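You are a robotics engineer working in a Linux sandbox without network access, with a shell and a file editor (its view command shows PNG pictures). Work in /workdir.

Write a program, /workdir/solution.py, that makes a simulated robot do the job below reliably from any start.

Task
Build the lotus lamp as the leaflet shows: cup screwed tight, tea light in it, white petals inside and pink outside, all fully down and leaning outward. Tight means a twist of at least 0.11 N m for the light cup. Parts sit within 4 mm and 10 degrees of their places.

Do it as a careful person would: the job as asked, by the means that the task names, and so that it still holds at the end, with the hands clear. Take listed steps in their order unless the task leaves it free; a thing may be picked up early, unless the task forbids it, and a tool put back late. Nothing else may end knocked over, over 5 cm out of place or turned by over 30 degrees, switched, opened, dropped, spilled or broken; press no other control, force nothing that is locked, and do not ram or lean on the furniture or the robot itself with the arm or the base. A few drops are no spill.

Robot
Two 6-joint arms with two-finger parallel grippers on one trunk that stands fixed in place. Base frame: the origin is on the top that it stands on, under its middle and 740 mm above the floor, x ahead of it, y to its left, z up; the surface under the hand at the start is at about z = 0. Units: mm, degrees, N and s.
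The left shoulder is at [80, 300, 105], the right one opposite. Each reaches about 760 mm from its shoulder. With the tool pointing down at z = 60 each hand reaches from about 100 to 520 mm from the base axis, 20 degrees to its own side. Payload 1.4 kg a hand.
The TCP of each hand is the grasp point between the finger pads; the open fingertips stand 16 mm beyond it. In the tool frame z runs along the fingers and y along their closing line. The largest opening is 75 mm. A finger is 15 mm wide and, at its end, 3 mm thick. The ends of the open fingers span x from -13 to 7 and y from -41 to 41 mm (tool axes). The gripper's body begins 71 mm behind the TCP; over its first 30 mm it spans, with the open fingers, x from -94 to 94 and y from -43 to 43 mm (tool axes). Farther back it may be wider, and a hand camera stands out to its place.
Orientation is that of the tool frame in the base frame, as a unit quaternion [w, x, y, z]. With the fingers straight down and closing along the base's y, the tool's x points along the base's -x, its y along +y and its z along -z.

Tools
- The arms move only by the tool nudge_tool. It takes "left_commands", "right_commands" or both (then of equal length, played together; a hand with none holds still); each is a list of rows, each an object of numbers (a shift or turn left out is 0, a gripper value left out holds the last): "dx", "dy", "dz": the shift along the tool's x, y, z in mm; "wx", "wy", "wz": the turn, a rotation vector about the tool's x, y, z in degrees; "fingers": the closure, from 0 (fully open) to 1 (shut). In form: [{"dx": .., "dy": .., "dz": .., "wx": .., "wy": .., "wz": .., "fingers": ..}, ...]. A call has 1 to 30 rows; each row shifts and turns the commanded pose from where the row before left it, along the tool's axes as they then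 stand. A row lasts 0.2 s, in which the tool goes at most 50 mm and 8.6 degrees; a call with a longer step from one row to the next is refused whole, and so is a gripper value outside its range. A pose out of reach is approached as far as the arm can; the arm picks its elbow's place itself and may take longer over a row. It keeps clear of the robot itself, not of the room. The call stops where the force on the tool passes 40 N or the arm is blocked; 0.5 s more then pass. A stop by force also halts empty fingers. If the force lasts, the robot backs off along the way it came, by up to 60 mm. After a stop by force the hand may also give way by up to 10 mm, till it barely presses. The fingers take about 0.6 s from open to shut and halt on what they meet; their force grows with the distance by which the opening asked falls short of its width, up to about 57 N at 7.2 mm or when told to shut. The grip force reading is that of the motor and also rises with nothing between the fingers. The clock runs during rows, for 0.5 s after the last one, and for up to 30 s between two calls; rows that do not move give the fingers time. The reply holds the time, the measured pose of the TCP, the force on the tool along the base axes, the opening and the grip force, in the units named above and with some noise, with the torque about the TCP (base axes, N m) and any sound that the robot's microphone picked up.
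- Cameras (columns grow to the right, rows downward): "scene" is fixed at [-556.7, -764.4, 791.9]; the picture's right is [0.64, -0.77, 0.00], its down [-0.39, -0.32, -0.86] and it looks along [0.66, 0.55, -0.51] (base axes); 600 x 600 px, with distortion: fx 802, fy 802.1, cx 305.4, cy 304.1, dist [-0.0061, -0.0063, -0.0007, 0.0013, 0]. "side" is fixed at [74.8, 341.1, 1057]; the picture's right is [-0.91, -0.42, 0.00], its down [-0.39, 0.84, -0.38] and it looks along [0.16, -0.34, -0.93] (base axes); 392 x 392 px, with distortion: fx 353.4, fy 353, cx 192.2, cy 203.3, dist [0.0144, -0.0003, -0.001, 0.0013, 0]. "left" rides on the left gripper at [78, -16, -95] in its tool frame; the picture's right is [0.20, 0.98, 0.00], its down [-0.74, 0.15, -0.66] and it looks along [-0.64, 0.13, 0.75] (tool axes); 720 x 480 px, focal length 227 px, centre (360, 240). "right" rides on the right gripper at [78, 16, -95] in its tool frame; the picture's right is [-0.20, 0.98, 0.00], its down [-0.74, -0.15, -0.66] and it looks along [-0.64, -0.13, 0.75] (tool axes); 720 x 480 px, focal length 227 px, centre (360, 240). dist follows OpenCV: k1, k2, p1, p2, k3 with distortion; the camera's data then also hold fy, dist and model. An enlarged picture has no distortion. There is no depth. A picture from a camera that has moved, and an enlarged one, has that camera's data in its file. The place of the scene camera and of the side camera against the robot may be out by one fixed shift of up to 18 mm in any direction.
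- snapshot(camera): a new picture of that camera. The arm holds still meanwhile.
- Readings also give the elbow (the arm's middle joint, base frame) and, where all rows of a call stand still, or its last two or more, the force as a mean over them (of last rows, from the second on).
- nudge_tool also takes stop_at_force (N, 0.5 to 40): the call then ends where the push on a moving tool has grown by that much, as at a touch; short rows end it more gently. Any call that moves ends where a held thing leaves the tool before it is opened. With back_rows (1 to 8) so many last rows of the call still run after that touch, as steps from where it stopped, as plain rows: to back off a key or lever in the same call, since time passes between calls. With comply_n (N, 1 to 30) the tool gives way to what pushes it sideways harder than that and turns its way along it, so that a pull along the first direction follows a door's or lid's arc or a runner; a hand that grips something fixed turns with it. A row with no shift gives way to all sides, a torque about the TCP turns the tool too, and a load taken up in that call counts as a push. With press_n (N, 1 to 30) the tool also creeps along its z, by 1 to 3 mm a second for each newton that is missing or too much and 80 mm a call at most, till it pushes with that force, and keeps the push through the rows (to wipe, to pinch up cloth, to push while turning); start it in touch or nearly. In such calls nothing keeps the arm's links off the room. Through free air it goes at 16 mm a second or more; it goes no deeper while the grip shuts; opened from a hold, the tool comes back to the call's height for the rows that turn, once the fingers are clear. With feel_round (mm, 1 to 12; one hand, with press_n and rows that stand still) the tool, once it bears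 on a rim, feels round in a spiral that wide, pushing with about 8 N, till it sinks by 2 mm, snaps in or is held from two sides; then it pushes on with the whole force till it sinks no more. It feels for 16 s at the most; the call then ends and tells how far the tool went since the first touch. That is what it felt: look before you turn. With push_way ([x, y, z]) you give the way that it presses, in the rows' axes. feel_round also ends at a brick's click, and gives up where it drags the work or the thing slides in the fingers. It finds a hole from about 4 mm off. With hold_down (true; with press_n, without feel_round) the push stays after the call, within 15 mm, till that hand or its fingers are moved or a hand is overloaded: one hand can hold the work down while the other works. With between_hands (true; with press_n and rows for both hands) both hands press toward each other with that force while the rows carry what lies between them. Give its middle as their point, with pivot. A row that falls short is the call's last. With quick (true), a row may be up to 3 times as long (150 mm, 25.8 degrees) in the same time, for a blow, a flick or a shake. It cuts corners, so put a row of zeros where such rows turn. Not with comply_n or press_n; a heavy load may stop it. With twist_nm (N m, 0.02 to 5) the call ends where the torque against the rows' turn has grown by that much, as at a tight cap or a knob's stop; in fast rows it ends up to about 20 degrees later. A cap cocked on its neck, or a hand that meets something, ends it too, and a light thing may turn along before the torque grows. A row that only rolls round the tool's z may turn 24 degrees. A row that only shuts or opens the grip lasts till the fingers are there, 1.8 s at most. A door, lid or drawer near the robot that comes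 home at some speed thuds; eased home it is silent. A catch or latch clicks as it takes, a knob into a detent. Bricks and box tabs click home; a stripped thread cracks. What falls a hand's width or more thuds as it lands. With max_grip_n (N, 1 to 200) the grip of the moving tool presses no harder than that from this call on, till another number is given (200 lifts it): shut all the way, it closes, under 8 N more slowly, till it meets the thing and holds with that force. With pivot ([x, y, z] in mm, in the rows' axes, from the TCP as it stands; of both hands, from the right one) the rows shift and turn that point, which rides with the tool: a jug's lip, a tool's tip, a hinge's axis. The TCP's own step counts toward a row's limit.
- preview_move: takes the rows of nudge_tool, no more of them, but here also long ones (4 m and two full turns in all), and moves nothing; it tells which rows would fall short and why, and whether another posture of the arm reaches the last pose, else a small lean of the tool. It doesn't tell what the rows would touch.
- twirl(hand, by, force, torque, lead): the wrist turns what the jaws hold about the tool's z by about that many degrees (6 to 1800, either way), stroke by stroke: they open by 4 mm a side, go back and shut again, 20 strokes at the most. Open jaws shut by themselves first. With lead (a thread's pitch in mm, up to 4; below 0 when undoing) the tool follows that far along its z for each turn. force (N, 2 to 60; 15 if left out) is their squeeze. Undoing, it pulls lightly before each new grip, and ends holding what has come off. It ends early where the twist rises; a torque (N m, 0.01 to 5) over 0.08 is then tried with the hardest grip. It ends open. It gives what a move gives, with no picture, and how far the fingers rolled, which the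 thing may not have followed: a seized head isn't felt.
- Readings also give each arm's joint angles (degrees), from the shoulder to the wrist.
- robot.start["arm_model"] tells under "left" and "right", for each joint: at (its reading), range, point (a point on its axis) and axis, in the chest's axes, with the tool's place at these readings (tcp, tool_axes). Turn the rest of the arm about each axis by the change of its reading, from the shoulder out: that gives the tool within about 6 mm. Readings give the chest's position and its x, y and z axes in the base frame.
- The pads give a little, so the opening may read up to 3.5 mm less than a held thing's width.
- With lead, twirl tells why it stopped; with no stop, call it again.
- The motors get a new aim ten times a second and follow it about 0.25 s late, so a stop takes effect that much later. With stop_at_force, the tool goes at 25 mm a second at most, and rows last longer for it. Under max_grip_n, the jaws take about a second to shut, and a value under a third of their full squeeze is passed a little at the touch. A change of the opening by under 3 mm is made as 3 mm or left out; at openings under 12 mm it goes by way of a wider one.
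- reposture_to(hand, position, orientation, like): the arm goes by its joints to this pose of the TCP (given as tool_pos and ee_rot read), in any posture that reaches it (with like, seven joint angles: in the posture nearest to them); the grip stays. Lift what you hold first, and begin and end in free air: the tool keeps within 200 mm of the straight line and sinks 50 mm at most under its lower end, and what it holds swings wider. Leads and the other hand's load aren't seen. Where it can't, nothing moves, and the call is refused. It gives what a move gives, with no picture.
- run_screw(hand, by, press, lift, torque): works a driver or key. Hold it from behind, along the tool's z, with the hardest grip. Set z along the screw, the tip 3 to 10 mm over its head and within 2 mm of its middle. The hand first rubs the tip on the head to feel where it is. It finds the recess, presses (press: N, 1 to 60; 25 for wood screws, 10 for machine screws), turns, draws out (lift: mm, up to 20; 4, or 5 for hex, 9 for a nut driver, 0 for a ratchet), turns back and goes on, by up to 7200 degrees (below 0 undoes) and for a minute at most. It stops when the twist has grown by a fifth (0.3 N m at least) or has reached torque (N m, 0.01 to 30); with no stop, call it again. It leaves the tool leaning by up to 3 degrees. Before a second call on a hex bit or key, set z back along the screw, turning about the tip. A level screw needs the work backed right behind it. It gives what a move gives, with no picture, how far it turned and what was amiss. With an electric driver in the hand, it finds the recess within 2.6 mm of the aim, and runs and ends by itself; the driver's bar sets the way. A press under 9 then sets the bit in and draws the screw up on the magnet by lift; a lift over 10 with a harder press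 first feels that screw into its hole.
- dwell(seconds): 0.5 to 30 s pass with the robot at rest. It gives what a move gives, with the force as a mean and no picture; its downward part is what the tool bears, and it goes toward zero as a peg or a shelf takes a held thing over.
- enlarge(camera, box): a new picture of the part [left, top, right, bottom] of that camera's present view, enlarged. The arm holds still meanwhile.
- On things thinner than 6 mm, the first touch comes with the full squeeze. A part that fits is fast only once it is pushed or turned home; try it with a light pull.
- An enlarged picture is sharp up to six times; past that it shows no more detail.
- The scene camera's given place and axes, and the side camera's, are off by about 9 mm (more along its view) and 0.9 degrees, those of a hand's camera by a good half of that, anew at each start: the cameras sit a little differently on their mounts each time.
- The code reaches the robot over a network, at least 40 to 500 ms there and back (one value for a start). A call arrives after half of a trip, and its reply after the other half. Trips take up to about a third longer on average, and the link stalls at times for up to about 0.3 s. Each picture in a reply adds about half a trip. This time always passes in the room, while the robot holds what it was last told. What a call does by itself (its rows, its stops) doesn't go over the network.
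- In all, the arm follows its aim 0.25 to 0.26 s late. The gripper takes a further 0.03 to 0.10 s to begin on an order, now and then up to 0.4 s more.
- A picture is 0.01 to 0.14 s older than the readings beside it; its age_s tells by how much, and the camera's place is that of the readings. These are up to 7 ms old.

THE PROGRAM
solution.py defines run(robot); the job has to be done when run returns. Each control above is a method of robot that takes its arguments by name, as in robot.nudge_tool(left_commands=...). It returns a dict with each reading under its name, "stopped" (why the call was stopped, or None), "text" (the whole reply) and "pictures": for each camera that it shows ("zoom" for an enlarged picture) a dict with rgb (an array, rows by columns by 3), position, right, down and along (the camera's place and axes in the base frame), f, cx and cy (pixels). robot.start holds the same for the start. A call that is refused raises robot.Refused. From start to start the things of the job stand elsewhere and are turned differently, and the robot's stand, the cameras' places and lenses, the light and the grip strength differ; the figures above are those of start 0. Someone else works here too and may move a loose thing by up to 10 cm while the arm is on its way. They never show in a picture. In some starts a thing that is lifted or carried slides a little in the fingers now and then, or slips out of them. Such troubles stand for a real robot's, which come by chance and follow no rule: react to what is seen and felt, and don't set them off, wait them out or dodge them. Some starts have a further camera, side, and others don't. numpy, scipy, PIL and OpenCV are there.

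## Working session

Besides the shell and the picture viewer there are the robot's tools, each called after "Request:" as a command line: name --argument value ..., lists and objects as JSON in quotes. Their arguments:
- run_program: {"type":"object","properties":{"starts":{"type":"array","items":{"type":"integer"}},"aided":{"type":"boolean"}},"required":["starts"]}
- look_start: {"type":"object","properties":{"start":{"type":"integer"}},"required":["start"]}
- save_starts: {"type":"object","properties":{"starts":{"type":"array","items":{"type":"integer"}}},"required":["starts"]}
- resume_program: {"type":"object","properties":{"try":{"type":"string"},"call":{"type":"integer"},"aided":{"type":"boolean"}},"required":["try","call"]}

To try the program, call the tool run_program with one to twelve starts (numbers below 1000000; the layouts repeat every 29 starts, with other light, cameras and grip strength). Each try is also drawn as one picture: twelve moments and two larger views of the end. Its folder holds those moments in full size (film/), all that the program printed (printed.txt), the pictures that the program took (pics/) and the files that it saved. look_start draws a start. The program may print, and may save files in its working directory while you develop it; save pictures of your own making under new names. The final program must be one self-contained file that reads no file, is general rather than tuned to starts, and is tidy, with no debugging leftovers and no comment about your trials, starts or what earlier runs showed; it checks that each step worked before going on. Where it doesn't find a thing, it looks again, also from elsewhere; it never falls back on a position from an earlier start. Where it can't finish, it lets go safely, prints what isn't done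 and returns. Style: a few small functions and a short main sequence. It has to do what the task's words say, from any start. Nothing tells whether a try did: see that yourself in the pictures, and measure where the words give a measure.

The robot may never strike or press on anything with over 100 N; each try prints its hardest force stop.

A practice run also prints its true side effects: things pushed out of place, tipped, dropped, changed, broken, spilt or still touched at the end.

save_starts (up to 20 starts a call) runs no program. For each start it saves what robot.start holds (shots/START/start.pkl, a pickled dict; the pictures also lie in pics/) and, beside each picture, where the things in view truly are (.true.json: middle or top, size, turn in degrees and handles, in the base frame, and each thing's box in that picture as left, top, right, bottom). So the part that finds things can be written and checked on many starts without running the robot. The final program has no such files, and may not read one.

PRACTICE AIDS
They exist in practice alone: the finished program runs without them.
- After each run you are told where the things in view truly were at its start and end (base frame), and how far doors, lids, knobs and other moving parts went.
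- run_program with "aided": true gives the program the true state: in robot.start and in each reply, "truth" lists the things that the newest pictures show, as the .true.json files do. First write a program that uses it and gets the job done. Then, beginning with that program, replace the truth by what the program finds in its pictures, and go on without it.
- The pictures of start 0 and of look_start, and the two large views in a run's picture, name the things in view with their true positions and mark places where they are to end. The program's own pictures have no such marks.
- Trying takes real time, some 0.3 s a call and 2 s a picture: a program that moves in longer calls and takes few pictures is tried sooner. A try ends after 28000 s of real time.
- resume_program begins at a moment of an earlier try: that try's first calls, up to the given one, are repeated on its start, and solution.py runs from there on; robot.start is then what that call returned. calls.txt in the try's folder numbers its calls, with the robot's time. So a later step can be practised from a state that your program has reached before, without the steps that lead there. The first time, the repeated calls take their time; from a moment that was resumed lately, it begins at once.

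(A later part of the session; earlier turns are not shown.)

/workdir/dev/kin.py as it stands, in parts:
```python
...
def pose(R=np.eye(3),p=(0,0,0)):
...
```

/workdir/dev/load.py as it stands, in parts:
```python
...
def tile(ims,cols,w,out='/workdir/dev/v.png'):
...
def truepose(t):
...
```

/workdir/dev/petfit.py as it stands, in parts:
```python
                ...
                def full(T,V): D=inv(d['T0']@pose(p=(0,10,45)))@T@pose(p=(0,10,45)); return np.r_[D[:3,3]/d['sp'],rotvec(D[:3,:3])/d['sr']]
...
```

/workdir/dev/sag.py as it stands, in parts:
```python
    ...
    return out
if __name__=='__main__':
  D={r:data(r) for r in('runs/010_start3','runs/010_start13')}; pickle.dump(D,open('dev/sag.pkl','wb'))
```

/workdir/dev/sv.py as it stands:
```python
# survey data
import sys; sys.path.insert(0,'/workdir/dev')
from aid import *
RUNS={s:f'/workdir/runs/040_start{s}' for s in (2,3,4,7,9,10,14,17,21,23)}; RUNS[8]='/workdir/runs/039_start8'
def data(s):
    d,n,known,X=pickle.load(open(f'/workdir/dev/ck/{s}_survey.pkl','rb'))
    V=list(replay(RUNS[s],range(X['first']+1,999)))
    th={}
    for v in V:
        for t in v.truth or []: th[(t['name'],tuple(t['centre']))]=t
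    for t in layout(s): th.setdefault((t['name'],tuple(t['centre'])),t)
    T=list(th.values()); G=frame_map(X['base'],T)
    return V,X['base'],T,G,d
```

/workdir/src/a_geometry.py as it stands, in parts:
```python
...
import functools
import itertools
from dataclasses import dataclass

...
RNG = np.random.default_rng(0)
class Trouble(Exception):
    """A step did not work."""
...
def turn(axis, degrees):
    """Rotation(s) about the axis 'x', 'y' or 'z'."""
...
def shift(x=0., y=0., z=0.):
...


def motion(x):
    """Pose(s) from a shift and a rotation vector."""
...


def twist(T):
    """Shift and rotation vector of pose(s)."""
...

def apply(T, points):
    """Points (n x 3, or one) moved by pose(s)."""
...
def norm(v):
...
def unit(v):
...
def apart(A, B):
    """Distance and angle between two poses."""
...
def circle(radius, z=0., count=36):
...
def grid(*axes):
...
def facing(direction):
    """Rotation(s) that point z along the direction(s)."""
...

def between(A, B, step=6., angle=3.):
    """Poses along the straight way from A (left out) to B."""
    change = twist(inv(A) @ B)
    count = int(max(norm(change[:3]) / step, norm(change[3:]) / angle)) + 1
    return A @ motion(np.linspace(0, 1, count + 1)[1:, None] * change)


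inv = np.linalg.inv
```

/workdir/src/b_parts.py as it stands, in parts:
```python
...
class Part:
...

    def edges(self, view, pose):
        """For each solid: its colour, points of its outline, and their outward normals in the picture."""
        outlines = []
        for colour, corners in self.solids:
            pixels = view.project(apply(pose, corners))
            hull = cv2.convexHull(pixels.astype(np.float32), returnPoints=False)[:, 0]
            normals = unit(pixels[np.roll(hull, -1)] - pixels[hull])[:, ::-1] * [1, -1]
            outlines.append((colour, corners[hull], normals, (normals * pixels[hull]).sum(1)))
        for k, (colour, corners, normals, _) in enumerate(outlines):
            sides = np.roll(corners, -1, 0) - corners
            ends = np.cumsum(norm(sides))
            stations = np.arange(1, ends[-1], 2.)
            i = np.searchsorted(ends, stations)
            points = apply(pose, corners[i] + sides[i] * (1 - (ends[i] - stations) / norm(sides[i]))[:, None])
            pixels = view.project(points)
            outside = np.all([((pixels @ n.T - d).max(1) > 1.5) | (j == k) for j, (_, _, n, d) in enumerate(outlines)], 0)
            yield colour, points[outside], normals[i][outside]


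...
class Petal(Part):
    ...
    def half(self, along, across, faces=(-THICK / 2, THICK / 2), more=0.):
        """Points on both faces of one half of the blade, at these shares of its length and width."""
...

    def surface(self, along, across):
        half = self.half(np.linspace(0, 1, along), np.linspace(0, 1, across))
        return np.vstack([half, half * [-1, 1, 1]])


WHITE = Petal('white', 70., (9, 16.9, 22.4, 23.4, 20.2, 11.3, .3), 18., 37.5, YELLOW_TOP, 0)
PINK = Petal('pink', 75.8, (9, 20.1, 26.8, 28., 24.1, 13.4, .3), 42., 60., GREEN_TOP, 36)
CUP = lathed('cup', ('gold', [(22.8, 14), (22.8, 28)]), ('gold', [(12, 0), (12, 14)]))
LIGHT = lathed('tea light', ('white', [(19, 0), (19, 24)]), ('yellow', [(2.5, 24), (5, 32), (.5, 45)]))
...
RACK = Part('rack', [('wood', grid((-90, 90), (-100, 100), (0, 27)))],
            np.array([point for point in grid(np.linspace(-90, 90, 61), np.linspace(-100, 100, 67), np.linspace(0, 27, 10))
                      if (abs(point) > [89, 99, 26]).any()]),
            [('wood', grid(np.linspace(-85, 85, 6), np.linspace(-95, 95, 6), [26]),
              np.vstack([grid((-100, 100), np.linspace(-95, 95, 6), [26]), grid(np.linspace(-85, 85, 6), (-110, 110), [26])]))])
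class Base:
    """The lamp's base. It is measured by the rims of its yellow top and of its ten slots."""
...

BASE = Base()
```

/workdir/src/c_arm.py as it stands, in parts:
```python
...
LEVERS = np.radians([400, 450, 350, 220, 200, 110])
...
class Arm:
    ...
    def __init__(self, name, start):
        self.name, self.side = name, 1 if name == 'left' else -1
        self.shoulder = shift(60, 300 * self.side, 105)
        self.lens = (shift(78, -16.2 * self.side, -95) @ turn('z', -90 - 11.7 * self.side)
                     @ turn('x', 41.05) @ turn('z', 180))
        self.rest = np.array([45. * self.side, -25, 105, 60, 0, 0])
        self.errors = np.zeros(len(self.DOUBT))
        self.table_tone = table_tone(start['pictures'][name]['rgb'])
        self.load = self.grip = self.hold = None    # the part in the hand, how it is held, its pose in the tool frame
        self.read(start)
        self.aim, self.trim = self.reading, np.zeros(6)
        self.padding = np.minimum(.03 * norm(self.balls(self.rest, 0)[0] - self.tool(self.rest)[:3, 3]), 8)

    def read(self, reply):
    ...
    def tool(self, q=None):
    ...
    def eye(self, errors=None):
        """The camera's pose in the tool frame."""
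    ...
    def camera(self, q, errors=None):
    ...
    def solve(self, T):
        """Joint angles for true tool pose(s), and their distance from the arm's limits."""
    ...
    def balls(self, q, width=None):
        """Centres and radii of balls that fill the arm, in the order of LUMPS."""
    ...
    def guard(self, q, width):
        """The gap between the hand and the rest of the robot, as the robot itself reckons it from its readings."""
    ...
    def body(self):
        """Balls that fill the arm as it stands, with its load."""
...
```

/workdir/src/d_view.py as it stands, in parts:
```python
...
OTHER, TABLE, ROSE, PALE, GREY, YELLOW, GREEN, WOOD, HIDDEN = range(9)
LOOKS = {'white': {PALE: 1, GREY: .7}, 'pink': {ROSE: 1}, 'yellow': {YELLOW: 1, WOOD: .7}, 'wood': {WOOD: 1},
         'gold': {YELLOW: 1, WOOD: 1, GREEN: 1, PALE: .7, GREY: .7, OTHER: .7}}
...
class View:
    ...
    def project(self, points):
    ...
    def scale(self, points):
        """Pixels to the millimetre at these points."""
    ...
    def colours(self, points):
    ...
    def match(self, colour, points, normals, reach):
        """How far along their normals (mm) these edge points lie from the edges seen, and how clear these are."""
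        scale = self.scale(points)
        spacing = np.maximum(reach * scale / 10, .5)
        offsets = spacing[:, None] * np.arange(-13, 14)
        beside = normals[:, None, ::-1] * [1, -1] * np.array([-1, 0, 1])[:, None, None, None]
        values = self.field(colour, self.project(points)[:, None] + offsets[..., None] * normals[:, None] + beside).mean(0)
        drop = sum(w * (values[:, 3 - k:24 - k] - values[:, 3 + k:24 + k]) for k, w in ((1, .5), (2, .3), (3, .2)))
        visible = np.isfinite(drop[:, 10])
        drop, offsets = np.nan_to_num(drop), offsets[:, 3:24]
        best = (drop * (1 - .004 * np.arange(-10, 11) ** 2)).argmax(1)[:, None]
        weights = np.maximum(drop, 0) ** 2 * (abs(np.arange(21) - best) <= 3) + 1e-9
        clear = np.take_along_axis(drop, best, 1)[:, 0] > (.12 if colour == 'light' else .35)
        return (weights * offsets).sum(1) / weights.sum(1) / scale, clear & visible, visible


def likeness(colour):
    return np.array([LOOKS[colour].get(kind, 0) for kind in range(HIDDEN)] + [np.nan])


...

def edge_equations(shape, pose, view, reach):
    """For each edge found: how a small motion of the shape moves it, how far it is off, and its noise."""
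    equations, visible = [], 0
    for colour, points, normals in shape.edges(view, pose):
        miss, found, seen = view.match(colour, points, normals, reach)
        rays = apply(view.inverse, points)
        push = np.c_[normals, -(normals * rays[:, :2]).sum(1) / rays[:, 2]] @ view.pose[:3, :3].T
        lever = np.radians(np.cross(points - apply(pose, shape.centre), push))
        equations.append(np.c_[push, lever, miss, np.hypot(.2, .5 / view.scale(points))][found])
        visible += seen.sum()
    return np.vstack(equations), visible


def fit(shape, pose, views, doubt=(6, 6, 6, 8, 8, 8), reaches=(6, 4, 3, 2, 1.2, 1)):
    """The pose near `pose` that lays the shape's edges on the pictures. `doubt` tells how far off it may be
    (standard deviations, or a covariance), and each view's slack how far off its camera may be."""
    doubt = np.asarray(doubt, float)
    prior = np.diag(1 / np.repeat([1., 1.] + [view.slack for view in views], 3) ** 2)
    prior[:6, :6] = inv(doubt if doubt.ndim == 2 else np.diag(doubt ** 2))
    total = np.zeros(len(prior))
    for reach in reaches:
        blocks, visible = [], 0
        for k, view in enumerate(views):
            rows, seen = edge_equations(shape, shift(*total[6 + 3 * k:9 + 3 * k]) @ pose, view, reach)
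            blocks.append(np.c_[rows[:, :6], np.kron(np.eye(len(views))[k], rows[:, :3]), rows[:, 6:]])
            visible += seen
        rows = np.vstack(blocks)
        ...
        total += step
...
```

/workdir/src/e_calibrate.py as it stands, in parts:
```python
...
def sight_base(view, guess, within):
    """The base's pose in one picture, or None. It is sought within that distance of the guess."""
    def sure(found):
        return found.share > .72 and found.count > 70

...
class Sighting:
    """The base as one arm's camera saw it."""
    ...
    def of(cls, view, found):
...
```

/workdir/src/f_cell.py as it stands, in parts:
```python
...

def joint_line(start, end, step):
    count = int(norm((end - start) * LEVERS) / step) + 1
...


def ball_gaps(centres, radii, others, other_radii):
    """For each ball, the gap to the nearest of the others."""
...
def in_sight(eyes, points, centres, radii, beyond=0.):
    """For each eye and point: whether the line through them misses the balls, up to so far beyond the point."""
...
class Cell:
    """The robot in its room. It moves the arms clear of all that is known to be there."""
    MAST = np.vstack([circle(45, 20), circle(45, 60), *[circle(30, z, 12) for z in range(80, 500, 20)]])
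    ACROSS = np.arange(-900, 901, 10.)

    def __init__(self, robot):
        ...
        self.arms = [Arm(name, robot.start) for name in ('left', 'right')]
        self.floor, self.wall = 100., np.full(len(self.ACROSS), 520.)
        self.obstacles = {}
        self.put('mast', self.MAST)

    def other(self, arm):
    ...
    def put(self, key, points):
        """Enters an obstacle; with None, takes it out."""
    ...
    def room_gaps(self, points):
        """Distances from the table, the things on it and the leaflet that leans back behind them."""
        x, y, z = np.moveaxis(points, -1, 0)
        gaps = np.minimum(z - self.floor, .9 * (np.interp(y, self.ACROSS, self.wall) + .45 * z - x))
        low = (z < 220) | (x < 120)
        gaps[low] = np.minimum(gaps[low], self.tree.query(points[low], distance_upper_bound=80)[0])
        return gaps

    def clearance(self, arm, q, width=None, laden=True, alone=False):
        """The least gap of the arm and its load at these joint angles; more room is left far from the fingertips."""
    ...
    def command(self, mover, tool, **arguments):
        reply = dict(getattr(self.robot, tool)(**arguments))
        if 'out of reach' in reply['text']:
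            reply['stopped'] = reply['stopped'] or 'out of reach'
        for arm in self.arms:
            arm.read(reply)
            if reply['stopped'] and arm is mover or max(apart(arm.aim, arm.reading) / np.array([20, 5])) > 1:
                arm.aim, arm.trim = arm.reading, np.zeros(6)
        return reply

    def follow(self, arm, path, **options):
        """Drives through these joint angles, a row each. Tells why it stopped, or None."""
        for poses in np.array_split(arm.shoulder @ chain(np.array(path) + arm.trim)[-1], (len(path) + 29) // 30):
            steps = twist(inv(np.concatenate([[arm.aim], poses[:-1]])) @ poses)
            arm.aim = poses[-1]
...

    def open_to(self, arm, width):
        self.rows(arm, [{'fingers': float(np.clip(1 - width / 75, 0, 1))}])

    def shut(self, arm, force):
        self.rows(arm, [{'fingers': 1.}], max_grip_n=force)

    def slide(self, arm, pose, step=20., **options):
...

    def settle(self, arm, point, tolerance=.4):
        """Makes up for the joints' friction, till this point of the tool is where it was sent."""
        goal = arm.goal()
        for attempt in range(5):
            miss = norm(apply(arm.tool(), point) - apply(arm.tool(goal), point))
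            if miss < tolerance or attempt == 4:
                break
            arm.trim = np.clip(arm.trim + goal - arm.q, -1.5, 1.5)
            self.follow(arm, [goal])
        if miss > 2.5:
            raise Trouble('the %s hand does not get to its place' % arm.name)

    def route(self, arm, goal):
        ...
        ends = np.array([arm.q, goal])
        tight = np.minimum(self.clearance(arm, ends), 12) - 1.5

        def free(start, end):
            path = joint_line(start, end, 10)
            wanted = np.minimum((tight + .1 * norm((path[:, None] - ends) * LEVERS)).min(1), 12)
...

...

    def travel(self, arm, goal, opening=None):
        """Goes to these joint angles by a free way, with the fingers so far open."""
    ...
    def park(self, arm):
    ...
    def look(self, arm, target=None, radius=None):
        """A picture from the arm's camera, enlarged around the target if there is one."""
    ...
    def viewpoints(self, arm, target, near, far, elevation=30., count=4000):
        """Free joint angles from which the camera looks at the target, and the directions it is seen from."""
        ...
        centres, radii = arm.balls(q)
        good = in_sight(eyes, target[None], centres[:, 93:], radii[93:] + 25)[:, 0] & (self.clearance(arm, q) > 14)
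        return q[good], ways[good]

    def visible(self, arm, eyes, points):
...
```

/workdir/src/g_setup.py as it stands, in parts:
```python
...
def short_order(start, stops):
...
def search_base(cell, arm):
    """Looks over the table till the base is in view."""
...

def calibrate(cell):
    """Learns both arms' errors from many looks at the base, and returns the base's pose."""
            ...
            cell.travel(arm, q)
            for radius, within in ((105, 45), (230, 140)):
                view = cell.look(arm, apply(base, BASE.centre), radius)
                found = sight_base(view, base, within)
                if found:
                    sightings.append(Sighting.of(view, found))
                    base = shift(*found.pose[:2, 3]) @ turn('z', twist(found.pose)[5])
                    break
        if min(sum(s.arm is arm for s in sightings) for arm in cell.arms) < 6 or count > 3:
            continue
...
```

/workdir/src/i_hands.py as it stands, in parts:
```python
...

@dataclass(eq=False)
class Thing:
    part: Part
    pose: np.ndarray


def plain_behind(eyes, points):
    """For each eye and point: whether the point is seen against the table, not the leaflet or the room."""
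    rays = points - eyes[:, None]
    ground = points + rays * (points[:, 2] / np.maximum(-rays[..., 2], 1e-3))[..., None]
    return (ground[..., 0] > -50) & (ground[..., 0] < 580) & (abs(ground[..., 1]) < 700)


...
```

```bash
cd /workdir && cp -r src dev/src_backup1 && python - <<'E'
def sub(p,*pairs):
    s=open(p).read()
    for a,b in pairs:
        assert s.count(a)==1,(p,a,s.count(a))
        s=s.replace(a,b)
    open(p,'w').write(s)

sub('src/a_geometry.py',("import itertools\n",""),
('''def between(A, B''','''def upright(T):
    """The pose set level on the table."""
    return shift(*T[:2, 3]) @ turn('z', twist(T)[5])


def between(A, B'''))

sub('src/b_parts.py',
('''    def edges(self, view, pose):
        """For each solid:''','''    def guesses(self, pose):
        """Poses that may be meant by this rough one, each with how far off it may be."""
        if pose[2, 2] > .8 and pose[2, 3] < 15:
            return [(upright(shift(*apply(pose, self.centre))), (6, 6, 2, .3, .3, .3))]
        return [(pose @ shift(*self.centre) @ turn('x', flip) @ shift(*-self.centre), (6, 6, 6, 15, 15, 15)) for flip in (0, 180)]

    def edges(self, view, pose):
        """For each solid:'''),
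('''    def surface(self, along''','''    def guesses(self, pose):
        chord = shift(*self.centre) @ facing(apply(self.knee, (0, 0, self.length)))
        return [(pose @ chord @ turn('z', flip) @ inv(chord), (6, 6, 6, 10, 10, 10)) for flip in (0, 180)]

    def surface(self, along'''),
('''BASE = Base()
''','''@dataclass(eq=False)
class Thing:
    part: Part
    pose: np.ndarray

    def skin(self):
        return apply(self.pose, self.part.skin)


BASE = Base()
'''))

sub('src/c_arm.py',
('''        self.load = self.grip = self.hold = None    # the part in the hand, how it is held, its pose in the tool frame
''','''        self.load = self.grip = self.hold = None    # the part in the hand, how it is held, its pose in the tool frame
        self.pinching = False
'''))

sub('src/d_view.py',
('''        visible = np.isfinite(drop[:, 10])
''','''        visible = np.isfinite(drop[:, 10]) & ((colour == 'light') | ~(values[:, 6:21] > .6).all(1))
'''),
('''def likeness(colour):''','''def shown(part, pose, views):
    """The share of the part's middle that has its colour in these pictures; what is hidden counts half."""
    colour, points, _ = part.probes[0]
    values = np.concatenate([view.field(colour, view.project(apply(pose, points))) for view in views])
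    return (np.nansum(values) + 2) / (np.isfinite(values).sum() + 3)


def likeness(colour):'''),
('''def edge_equations(shape, pose, view, reach):''','''def edge_equations(shape, pose, view, reach, level):'''),
('''        miss, found, seen = view.match(colour, points, normals, reach)
''','''        points, normals = points[points[:, 2] > level], normals[points[:, 2] > level]
        miss, found, seen = view.match(colour, points, normals, reach)
'''),
('''reaches=(6, 4, 3, 2, 1.2, 1)):
    """The pose near `pose` that lays the shape's edges on the pictures. `doubt` tells how far off it may be
    (standard deviations, or a covariance), and each view's slack how far off its camera may be."""''',
'''reaches=(6, 4, 3, 2, 1.2, 1), level=-99.):
    """The pose near `pose` that lays the shape's edges above that level on the pictures. `doubt` tells how far off
    it may be (standard deviations, or a covariance), and each view's slack how far off its camera may be."""'''),
("@ pose, view, reach)","@ pose, view, reach, level)"))
open('src/d_view.py','a').write('''

def best_fit(part, guesses, views, reaches=(8, 6, 4, 3, 2, 1.2, 1), level=-99.):
    fits = [fit(part, pose, views, doubt, reaches, level) for pose, doubt in guesses]
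    return max(fits, key=lambda found: found.share * found.count ** .5)
''')

sub('src/f_cell.py',
('''    ACROSS = np.arange(-900, 901, 10.)
''',''),
('''        self.floor, self.wall = 100., np.full(len(self.ACROSS), 520.)
        self.obstacles = {}
        self.put('mast', self.MAST)
''','''        self.forget()

    def forget(self):
        """Takes the table for unknown: the arms then stay high above it and well before the leaflet."""
        self.floor, self.wall, self.obstacles = 100., 500., {}
        self.put('mast', self.MAST)
'''),
('''        x, y, z = np.moveaxis(points, -1, 0)
        gaps = np.minimum(z - self.floor, .9 * (np.interp(y, self.ACROSS, self.wall) + .45 * z - x))
        low = (z < 220) | (x < 120)
''','''        x, _, z = np.moveaxis(points, -1, 0)
        gaps = np.minimum(z - self.floor, .9 * (self.wall + LEAN * z - x))
        low = (z < 220) | (x < 120) | (x > 500)
'''),
('''def joint_line(''','''LEAN = .45      # of the leaflet


def joint_line('''),
('''        reply = dict(getattr(self.robot, tool)(**arguments))
''','''        try:
            reply = dict(getattr(self.robot, tool)(**arguments))
        except self.robot.Refused as refusal:
            raise Trouble('a move was refused: %s' % refusal) from None
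'''),
('''                arm.aim, arm.trim = arm.reading, np.zeros(6)
        return reply
''','''                arm.aim, arm.trim = arm.reading, np.zeros(6)
        for arm in self.arms:
            if arm.load and arm.width < 3.5:
                part, arm.load = arm.load, None
                raise Trouble('the %s slipped out of the fingers' % part.name)
        return reply
'''),
('''    def open_to(self, arm, width):
''','''    def open_to(self, arm, width):
        arm.pinching, arm.load = False, None
'''),
('''    def shut(self, arm, force):
''','''    def shut(self, arm, force):
        arm.pinching = True
'''),
('''    def settle(self, arm, point, tolerance=.4):
        """Makes up for the joints' friction, till this point of the tool is where it was sent."""
        goal = arm.goal()
        for attempt in range(5):
            miss = norm(apply(arm.tool(), point) - apply(arm.tool(goal), point))
            if miss < tolerance or attempt == 4:
                break
            arm.trim = np.clip(arm.trim + goal - arm.q, -1.5, 1.5)
            self.follow(arm, [goal])
        if miss > 2.5:
            raise Trouble('the %s hand does not get to its place' % arm.name)
''','''    def withdraw(self, arm, pose):
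        """Moves the tool straight toward a true pose, as far as the arm reaches."""
        path, spare = arm.solve(between(arm.tool(arm.goal()), pose, 10, 5))
        within = np.minimum.accumulate(np.minimum(spare + 2, arm.guard(path, arm.width))) > 0
        if within.any():
            self.follow(arm, path[within])

    def settle(self, arm, point, tolerance, rounds):
        """Makes up for the joints' friction, till this point of the tool is where it was sent. Tells how far off it stays."""
        goal = arm.goal()
        for left in range(rounds, -1, -1):
            miss = norm(apply(arm.tool(), point) - apply(arm.tool(goal), point))
            if miss < tolerance or miss > 6 or not left:
                return miss
            arm.trim = np.clip(arm.trim + .8 * (goal - arm.q), -1.5, 1.5)
            self.follow(arm, [goal])
'''),
('''        tight = np.minimum(self.clearance(arm, ends), 12) - 1.5
''','''        tight = np.minimum(self.clearance(arm, ends), 12) - 1.5
        if tight[1] < -4:
            raise Trouble('no room for the %s arm at its goal' % arm.name)
'''),
('''        good = in_sight(eyes, target[None], centres[:, 93:], radii[93:] + 25)[:, 0] & (self.clearance(arm, q) > 14)
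''','''        good = in_sight(eyes, target[None], centres[:, 93:], radii[93:] + 25)[:, 0] & (self.clearance(arm, q) > 14)
        good &= ball_gaps(centres, radii + 15, *self.other(arm).body()).min(-1) > 25
'''))

sub('src/g_setup.py',
('''def calibrate(cell):''','''def look_at_base(cell, arm, base):
    """A picture of the base from where the arm stands and the base's pose in it; wider if it isn't where it was."""
    for radius, within in ((105, 45), (230, 140)):
        view = cell.look(arm, apply(base, BASE.centre), radius)
        found = sight_base(view, base, within)
        if found:
            break
    return view, found


def find_base(cell, arm, base):
    """The pose that the base has now."""
    for attempt in range(5):
        guess = base if attempt < 2 else search_base(cell, arm) @ turn('z', twist(base)[5])
        q, ways = cell.viewpoints(arm, apply(guess, BASE.centre), 170, 380, 40)
        if len(q):
            cell.travel(arm, q[(norm((q - arm.q) * LEVERS) * RNG.uniform(1, 1 + attempt, len(q)) - 900 * ways[:, 2]).argmin()])
            _, found = look_at_base(cell, arm, guess)
            if found:
                return upright(found.pose)
    raise Trouble('the base cannot be measured')


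def calibrate(cell):'''),
('''            for radius, within in ((105, 45), (230, 140)):
                view = cell.look(arm, apply(base, BASE.centre), radius)
                found = sight_base(view, base, within)
                if found:
                    sightings.append(Sighting.of(view, found))
                    base = shift(*found.pose[:2, 3]) @ turn('z', twist(found.pose)[5])
                    break
''','''            view, found = look_at_base(cell, arm, base)
            if found:
                sightings.append(Sighting.of(view, found))
                base = upright(found.pose)
'''))
sub('src/e_calibrate.py',("return found.share > .72 and found.count > 70","return found.share > .72 and found.count > 50"))
E
cat > src/g_survey.py <<'E'


# ---------------------------------------------------------------- surveying the table

def sharpness(eyes, points, seen):
    """For each eye and point: what a picture tells of the point's place, as an inverse covariance."""
    rays = points - eyes[:, None]
    across = np.eye(3) - unit(rays)[..., :, None] * unit(rays)[..., None, :]
    return across * (seen / (.3 + norm(rays) / 500))[..., None, None] ** 2


def overviews(cell, arm, middle, told, places, count=7):
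    """Wide pictures that add most to what is `told` of the places on the arm's side of the table."""
    cell.park(cell.other(arm))
    cell.open_to(arm, 15)
    targets = grid((150, 320, 500), middle + np.arange(-400, 401, 160), [0])
    q = np.vstack([cell.viewpoints(arm, target, 260, 400, 45, 600)[0][:30] for target in targets if target[1] * arm.side > -100])
    centres, radii = arm.balls(q)
    clear = (centres[:, :93, 2].min(1) > 170) & (abs(centres[:, :93, 1] - middle).max(1) < 600)
    q, centres = q[clear], centres[clear]
    cameras = arm.camera(q)
    rays, eyes = apply(inv(cameras), places), cameras[:, :3, 3]
    seen = ((abs(rays[..., :2]) < rays[..., 2:] * [1.5, 1]).all(-1) & in_sight(eyes, places, centres[:, 1::2], radii[1::2] + 5)
            & in_sight(eyes, places, *[balls[90:] for balls in cell.other(arm).body()]))
    gains, chosen = sharpness(eyes, places, seen * unit(eyes[:, None] - places)[..., 2]), []
    for _ in range(count):
        best = (np.linalg.slogdet(told + gains)[1] @ (places[:, 1] * arm.side > -100)).argmax()
        told += gains[best]
        chosen.append(q[best])
        gains[best] = 0
    for q in short_order(arm.q, chosen):
        cell.travel(arm, q)
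        view = cell.look(arm)
        view.slack = 1.
        yield view


class Evidence:
    """For each little cube of the space over the table: the share of the pictures that show each colour there."""
    STEP, SHAPE = 4., (175, 311, 26)
    KINDS = dict(LOOKS, gold={YELLOW: 1, WOOD: 1}, table={TABLE: 1}, foreign={OTHER: 1, GREEN: 1})

    def __init__(self, views, middle):
        self.views, self.origin = views, np.array([24, middle - 620, 1])
        places = self.origin + self.STEP * grid(*map(range, self.SHAPE[:2]), [0])
        values = np.array([[looks.get(kind, 0) for kind in range(HIDDEN)] for looks in self.KINDS.values()])
        shares = np.zeros((len(values), len(places), self.SHAPE[2]), np.float32)
        for layer in range(self.SHAPE[2]):
            points, votes = places + (0, 0, self.STEP * layer), np.zeros((HIDDEN + 1, len(places)))
            for view in views:
                votes[view.colours(points), np.arange(len(points))] += np.minimum(view.scale(points), 1) ** 2
            shares[..., layer] = values @ votes[:HIDDEN] / (votes[:HIDDEN].sum(0) + .1)
        self.shares = dict(zip(self.KINDS, shares.reshape(-1, *self.SHAPE)))
        self.places = places.reshape(*self.SHAPE[:2], 3)[..., :2]
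        self.solid = self.shares['table'] < .01

    def cubes(self, points):
        return tuple(np.clip(np.rint((points - self.origin) / self.STEP).astype(int), 0, np.array(self.SHAPE) - 1).T)

    def footprint(self, points):
        """The places on the table under these points, with a margin."""
        marks = np.zeros(self.SHAPE[:2], bool)
        marks[self.cubes(points)[:2]] = True
        return ndimage.binary_fill_holes(ndimage.maximum_filter(marks, 5))

    def explain(self, points):
        """Clears the colours at, over and under the points of a thing that is known."""
        marks = np.zeros(self.SHAPE, bool)
        marks[self.cubes(points)] = True
        marks = ndimage.maximum_filter(marks, (3, 3, 11))
        for kind in ('white', 'pink', 'gold', 'table'):
            self.shares[kind][marks] = 0

    def best(self, part, near):
        """How well the part can explain the colours near that point (at most 1), and at which pose."""
        fields = [(self.shares[colour] - self.shares['table'], self.shares[colour]) for colour, _, _ in part.probes]
        middle = shift(*-part.probes[0][1].mean(0))

        def sample(field, points):
            return ndimage.map_coordinates(field, np.moveaxis((points - self.origin) / self.STEP, -1, 0), order=1, mode='nearest')

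        def score(poses):
            inside, outside = [np.concatenate([sample(field[k], apply(poses @ middle, probe[1 + k]))
                                               for field, probe in zip(fields, part.probes)], -1) for k in (0, 1)]
            lowest = apply(poses @ middle, part.balls)[..., 2].min(-1)
            likely = np.minimum(.03 * lowest, 0) - .004 * np.maximum(lowest - 8, 0) + .05 * poses[..., 2, 2]
            return inside.mean(-1) - 1.3 * outside.mean(-1) + likely

        seeds = near + RNG.normal(size=(4000, 3)) * [9, 9, 9]
        poses = shift(*seeds.T) @ turn('z', RNG.uniform(0, 360, len(seeds))) @ turn('x', RNG.uniform(0, 360, len(seeds)))
        scores = score(poses)
        for step, keep in zip(np.geomspace(6, 1, 30), np.geomspace(120, 6, 30).astype(int)):
            poses = poses[np.argsort(-scores)[:keep]]
            tries = poses[:, None] @ motion(RNG.normal(size=(keep, 16, 6)) * step * [1, 1, 1, 2, 2, 3] * RNG.random((keep, 16, 1)))
            tries[:, 0] = poses
            scores = score(tries)
            poses, scores = tries[np.arange(keep), scores.argmax(1)], scores.max(1)
        return scores.max(), Thing(part, poses[scores.argmax()] @ middle)

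    def find(self, parts, allowed):
        """The likeliest things in the allowed places, one at most for each of these parts, which are of one colour."""
        found, untried = [], allowed.copy()
        like = self.shares[parts[0].probes[0][0]]
        for _ in range(len(parts) + 3):
            blobs = ndimage.uniform_filter(like - self.shares['table'], (6, 6, 3)) - .8 * ndimage.uniform_filter(like, (25, 25, 3))
            blobs = np.where(untried[..., None], blobs[..., :19] - .01 * np.arange(19), -1)
            spot = self.origin + self.STEP * np.array(np.unravel_index(blobs.argmax(), blobs.shape))
            untried &= norm(self.places - spot[:2]) > 15
            score, thing = max((self.best(part, spot) for part in dict.fromkeys(parts)), key=lambda item: item[0])
            if score > .3:
                fitted = best_fit(thing.part, thing.part.guesses(thing.pose), self.views, (8, 6, 4, 3, 2, 2))
                self.explain(np.vstack([thing.skin(), apply(fitted.pose, thing.part.skin)]))
                found.append((score + fitted.share, Thing(thing.part, fitted.pose)))
        ranked = [thing for score, thing in sorted(found, key=lambda item: -item[0]) if score > .85]
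        return [thing for part in dict.fromkeys(parts) for thing in [t for t in ranked if t.part is part][:parts.count(part)]]

    def racks(self):
        wood, racks = (self.shares['wood'] - self.shares['table'])[..., 6], []
        for _ in range(3):
            blobs = ndimage.uniform_filter(wood, 47, mode='constant', cval=-1)
            if blobs.max() > .6:
                place = self.places.reshape(-1, 2)[blobs.argmax()]
                guesses = [(shift(*place) @ turn('z', yaw), (9, 9, 1, .2, .2, 9)) for yaw in range(0, 180, 30)]
                found = best_fit(RACK, guesses, self.views, (16, 12, 8, 5, 3, 2))
                wood = np.where(norm(self.places - place) < 130, -1, wood)
                racks += [Thing(RACK, upright(found.pose))] if found.share > .5 else []
        return racks

    def leaflet(self, known):
        """Points on the card that stands at the back: it begins where the table is not seen any farther."""
        covered = ndimage.minimum_filter1d(self.solid[..., 0] & ~known, 7, axis=0, origin=-3) & (self.places[..., 0] > 470)
        foot = np.where(covered, self.places[..., 0], 760).min(0)
        foot = ndimage.minimum_filter(ndimage.grey_closing(foot, 45), 9) - 2
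        return np.vstack([np.c_[foot + LEAN * z, self.places[0, :, 1], np.full(len(foot), z)][::2] for z in range(0, 280, 7)])

    def clutter(self, known):
        """Points on the low things that are none of the known ones."""
        far = ~ndimage.maximum_filter(known, 11)[..., None]
        solid = (self.solid & (far | (self.shares['foreign'] > .6)))[..., 1:8]
        solid &= ndimage.uniform_filter(solid.astype(np.float32), 3) > .3
        solid &= ~ndimage.binary_erosion(np.pad(solid, ((0, 0), (0, 0), (1, 0)), constant_values=True))[..., 1:]
        return self.origin + self.STEP * (np.argwhere(solid) + (0, 0, 1))


def read_table(views, lamp, middle, wanted):
    """The wanted parts that these pictures show, and points on all else. `lamp` holds points on the lamp."""
    evidence = Evidence(views, middle)
    racks = evidence.racks()
    on_racks, on_lamp = evidence.footprint(np.vstack([Cell.MAST[:1]] + [rack.skin() for rack in racks])), evidence.footprint(lamp)
    evidence.explain(np.vstack([lamp, Cell.MAST[Cell.MAST[:, 2] < 100]]))
    large = ndimage.grey_opening(evidence.solid[..., 1] & ~on_racks & ~on_lamp, 20, mode='nearest')
    allowed = ~ndimage.maximum_filter(large, 5) & (abs(evidence.places[..., 1] - middle) < 575)
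    things = []
    for colour, places in (('pink', allowed), ('white', allowed), ('gold', allowed & ~on_racks & ~on_lamp)):
        parts = [part for part in wanted if part.probes[0][0] == colour]
        things += evidence.find(parts, places) if parts else []
    known = on_racks | on_lamp | evidence.footprint(np.vstack([lamp] + [thing.skin() for thing in things]))
    evidence.solid[on_lamp] = False
    return things, np.vstack([evidence.leaflet(known), evidence.clutter(known)] + [rack.skin() for rack in racks])
E
cat > dev/t15.py <<'E'
from sv import *
def cmp(part,pose,T,G):
    c=[(t,G@truepose(t)[1]) for t in T if truepose(t)[0] is part]
    t,P=min(c,key=lambda x:norm(apply(x[1],part.centre)-apply(pose,part.centre)))
    ang=apart(P,pose)[1] if part in(WHITE,PINK) else np.degrees(np.arccos(pose[2,2]))
    d=norm(apply(P,part.centre)-apply(pose,part.centre))
    return f'{d:.0f}/{ang:.0f}' if d<40 else ','.join(map(str,apply(pose,part.centre).astype(int)))
if __name__=='__main__':
  ims=[]
  for s in map(int,sys.argv[1:]):
    V,base,T,G,d=data(s); SNAP[0]=False
    for v in V: v.slack=1.
    t=time.time()
    things,rest=read_table(V,apply(base,BASE.skin),base[1,3],[CUP,LIGHT]+[WHITE]*5+[PINK]*5)
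    print(s,round(time.time()-t,1),len(rest),len(things),' '.join(th.part.name[0]+cmp(th.part,th.pose,T,G) for th in things))
    pickle.dump((base,things,rest),open(f'/workdir/dev/ck/world{s}.pkl','wb'))
    im=np.zeros((400,640,3),np.uint8)
    def dots(P,c=None):
        for p in P[np.argsort(P[:,2])]:
            if p[2]<60 or c: cv2.circle(im,(int((base[1,3]+640-p[1])/2),int((800-p[0])/2)),1,c or (60+p[2]*6,60+p[2]*3,60),-1)
    dots(rest); dots(apply(base,BASE.skin),(0,200,0))
    for th in things: dots(th.skin(),{WHITE:(255,255,255),PINK:(160,80,255),CUP:(0,200,255),LIGHT:(255,255,0)}[th.part])
    cv2.putText(im,str(s),(5,395),0,1,(0,0,255),2); ims.append(im)
  tile(ims,3,600)
E
python - <<'E'
s=open('/workdir/src/i_hands.py').read()
a=s.index('@dataclass(eq=False)\nclass Thing'); b=s.index('def plain_behind')
open('/workdir/src/i_hands.py','w').write(s[:a]+s[b:])
E
cd dev; python t15.py 2 3 4 7 9 10 14 17 21 23 8
```

```text
2 10.7 40280 12 p3/9 p4/2 p2/5 p3/2 p2/3 t4/0 w5/3 w4/1 w2/1 w3/6 w4/5 c1/0
3 10.6 38465 12 p6/11 p3/6 p7/4 p2/10 p2/1 t3/0 w4/7 w5/11 w4/2 w4/7 w4/13 c5/0
4 10.7 41372 12 p4/6 p5/2 p3/3 p3/6 p3/0 t6/0 w7/5 w5/4 w10/6 w1/8 w17/173 c6/0
7 11.3 40065 12 p3/6 p2/14 p2/4 p3/6 p11/178 t3/0 w5/5 w6/1 w9/1 w3/1 w2/2 c3/0
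9 10.7 41208 12 p3/1 p3/5 p5/2 p3/4 p3/13 t3/0 w5/1 w3/17 w77,-374,26 w2/3 w6/1 c6/0
10 10.4 47116 12 p2/5 p5/1 p2/2 p1/1 p2/1 t3/0 w5/1 w3/1 w5/2 w3/2 w5/4 c6/0
14 10.1 38098 12 p5/7 p3/4 p2/8 p5/3 p3/5 t2/0 w4/5 w3/3 w4/3 w3/5 w2/8 c2/0
17 10.3 38849 12 p4/1 p3/4 p3/14 p2/5 p3/6 t4/0 w6/8 w5/12 w4/2 w4/7 w11/178 c14/140
21 9.8 38923 12 p5/2 p4/4 p4/4 p3/8 p5/4 t4/0 w6/13 w6/4 w5/3 w4/3 w6/10 c4/0
23 9.7 39543 12 p3/2 p2/5 p2/12 p4/4 p4/6 t3/0 w5/2 w3/1 w5/6 w6/4 w2/2 c4/0
8 9.9 40794 12 p3/10 p2/4 p1/9 p2/9 p1/2 t4/0 w1/6 w4/6 w3/3 w4/3 w2/3 c3/0
```

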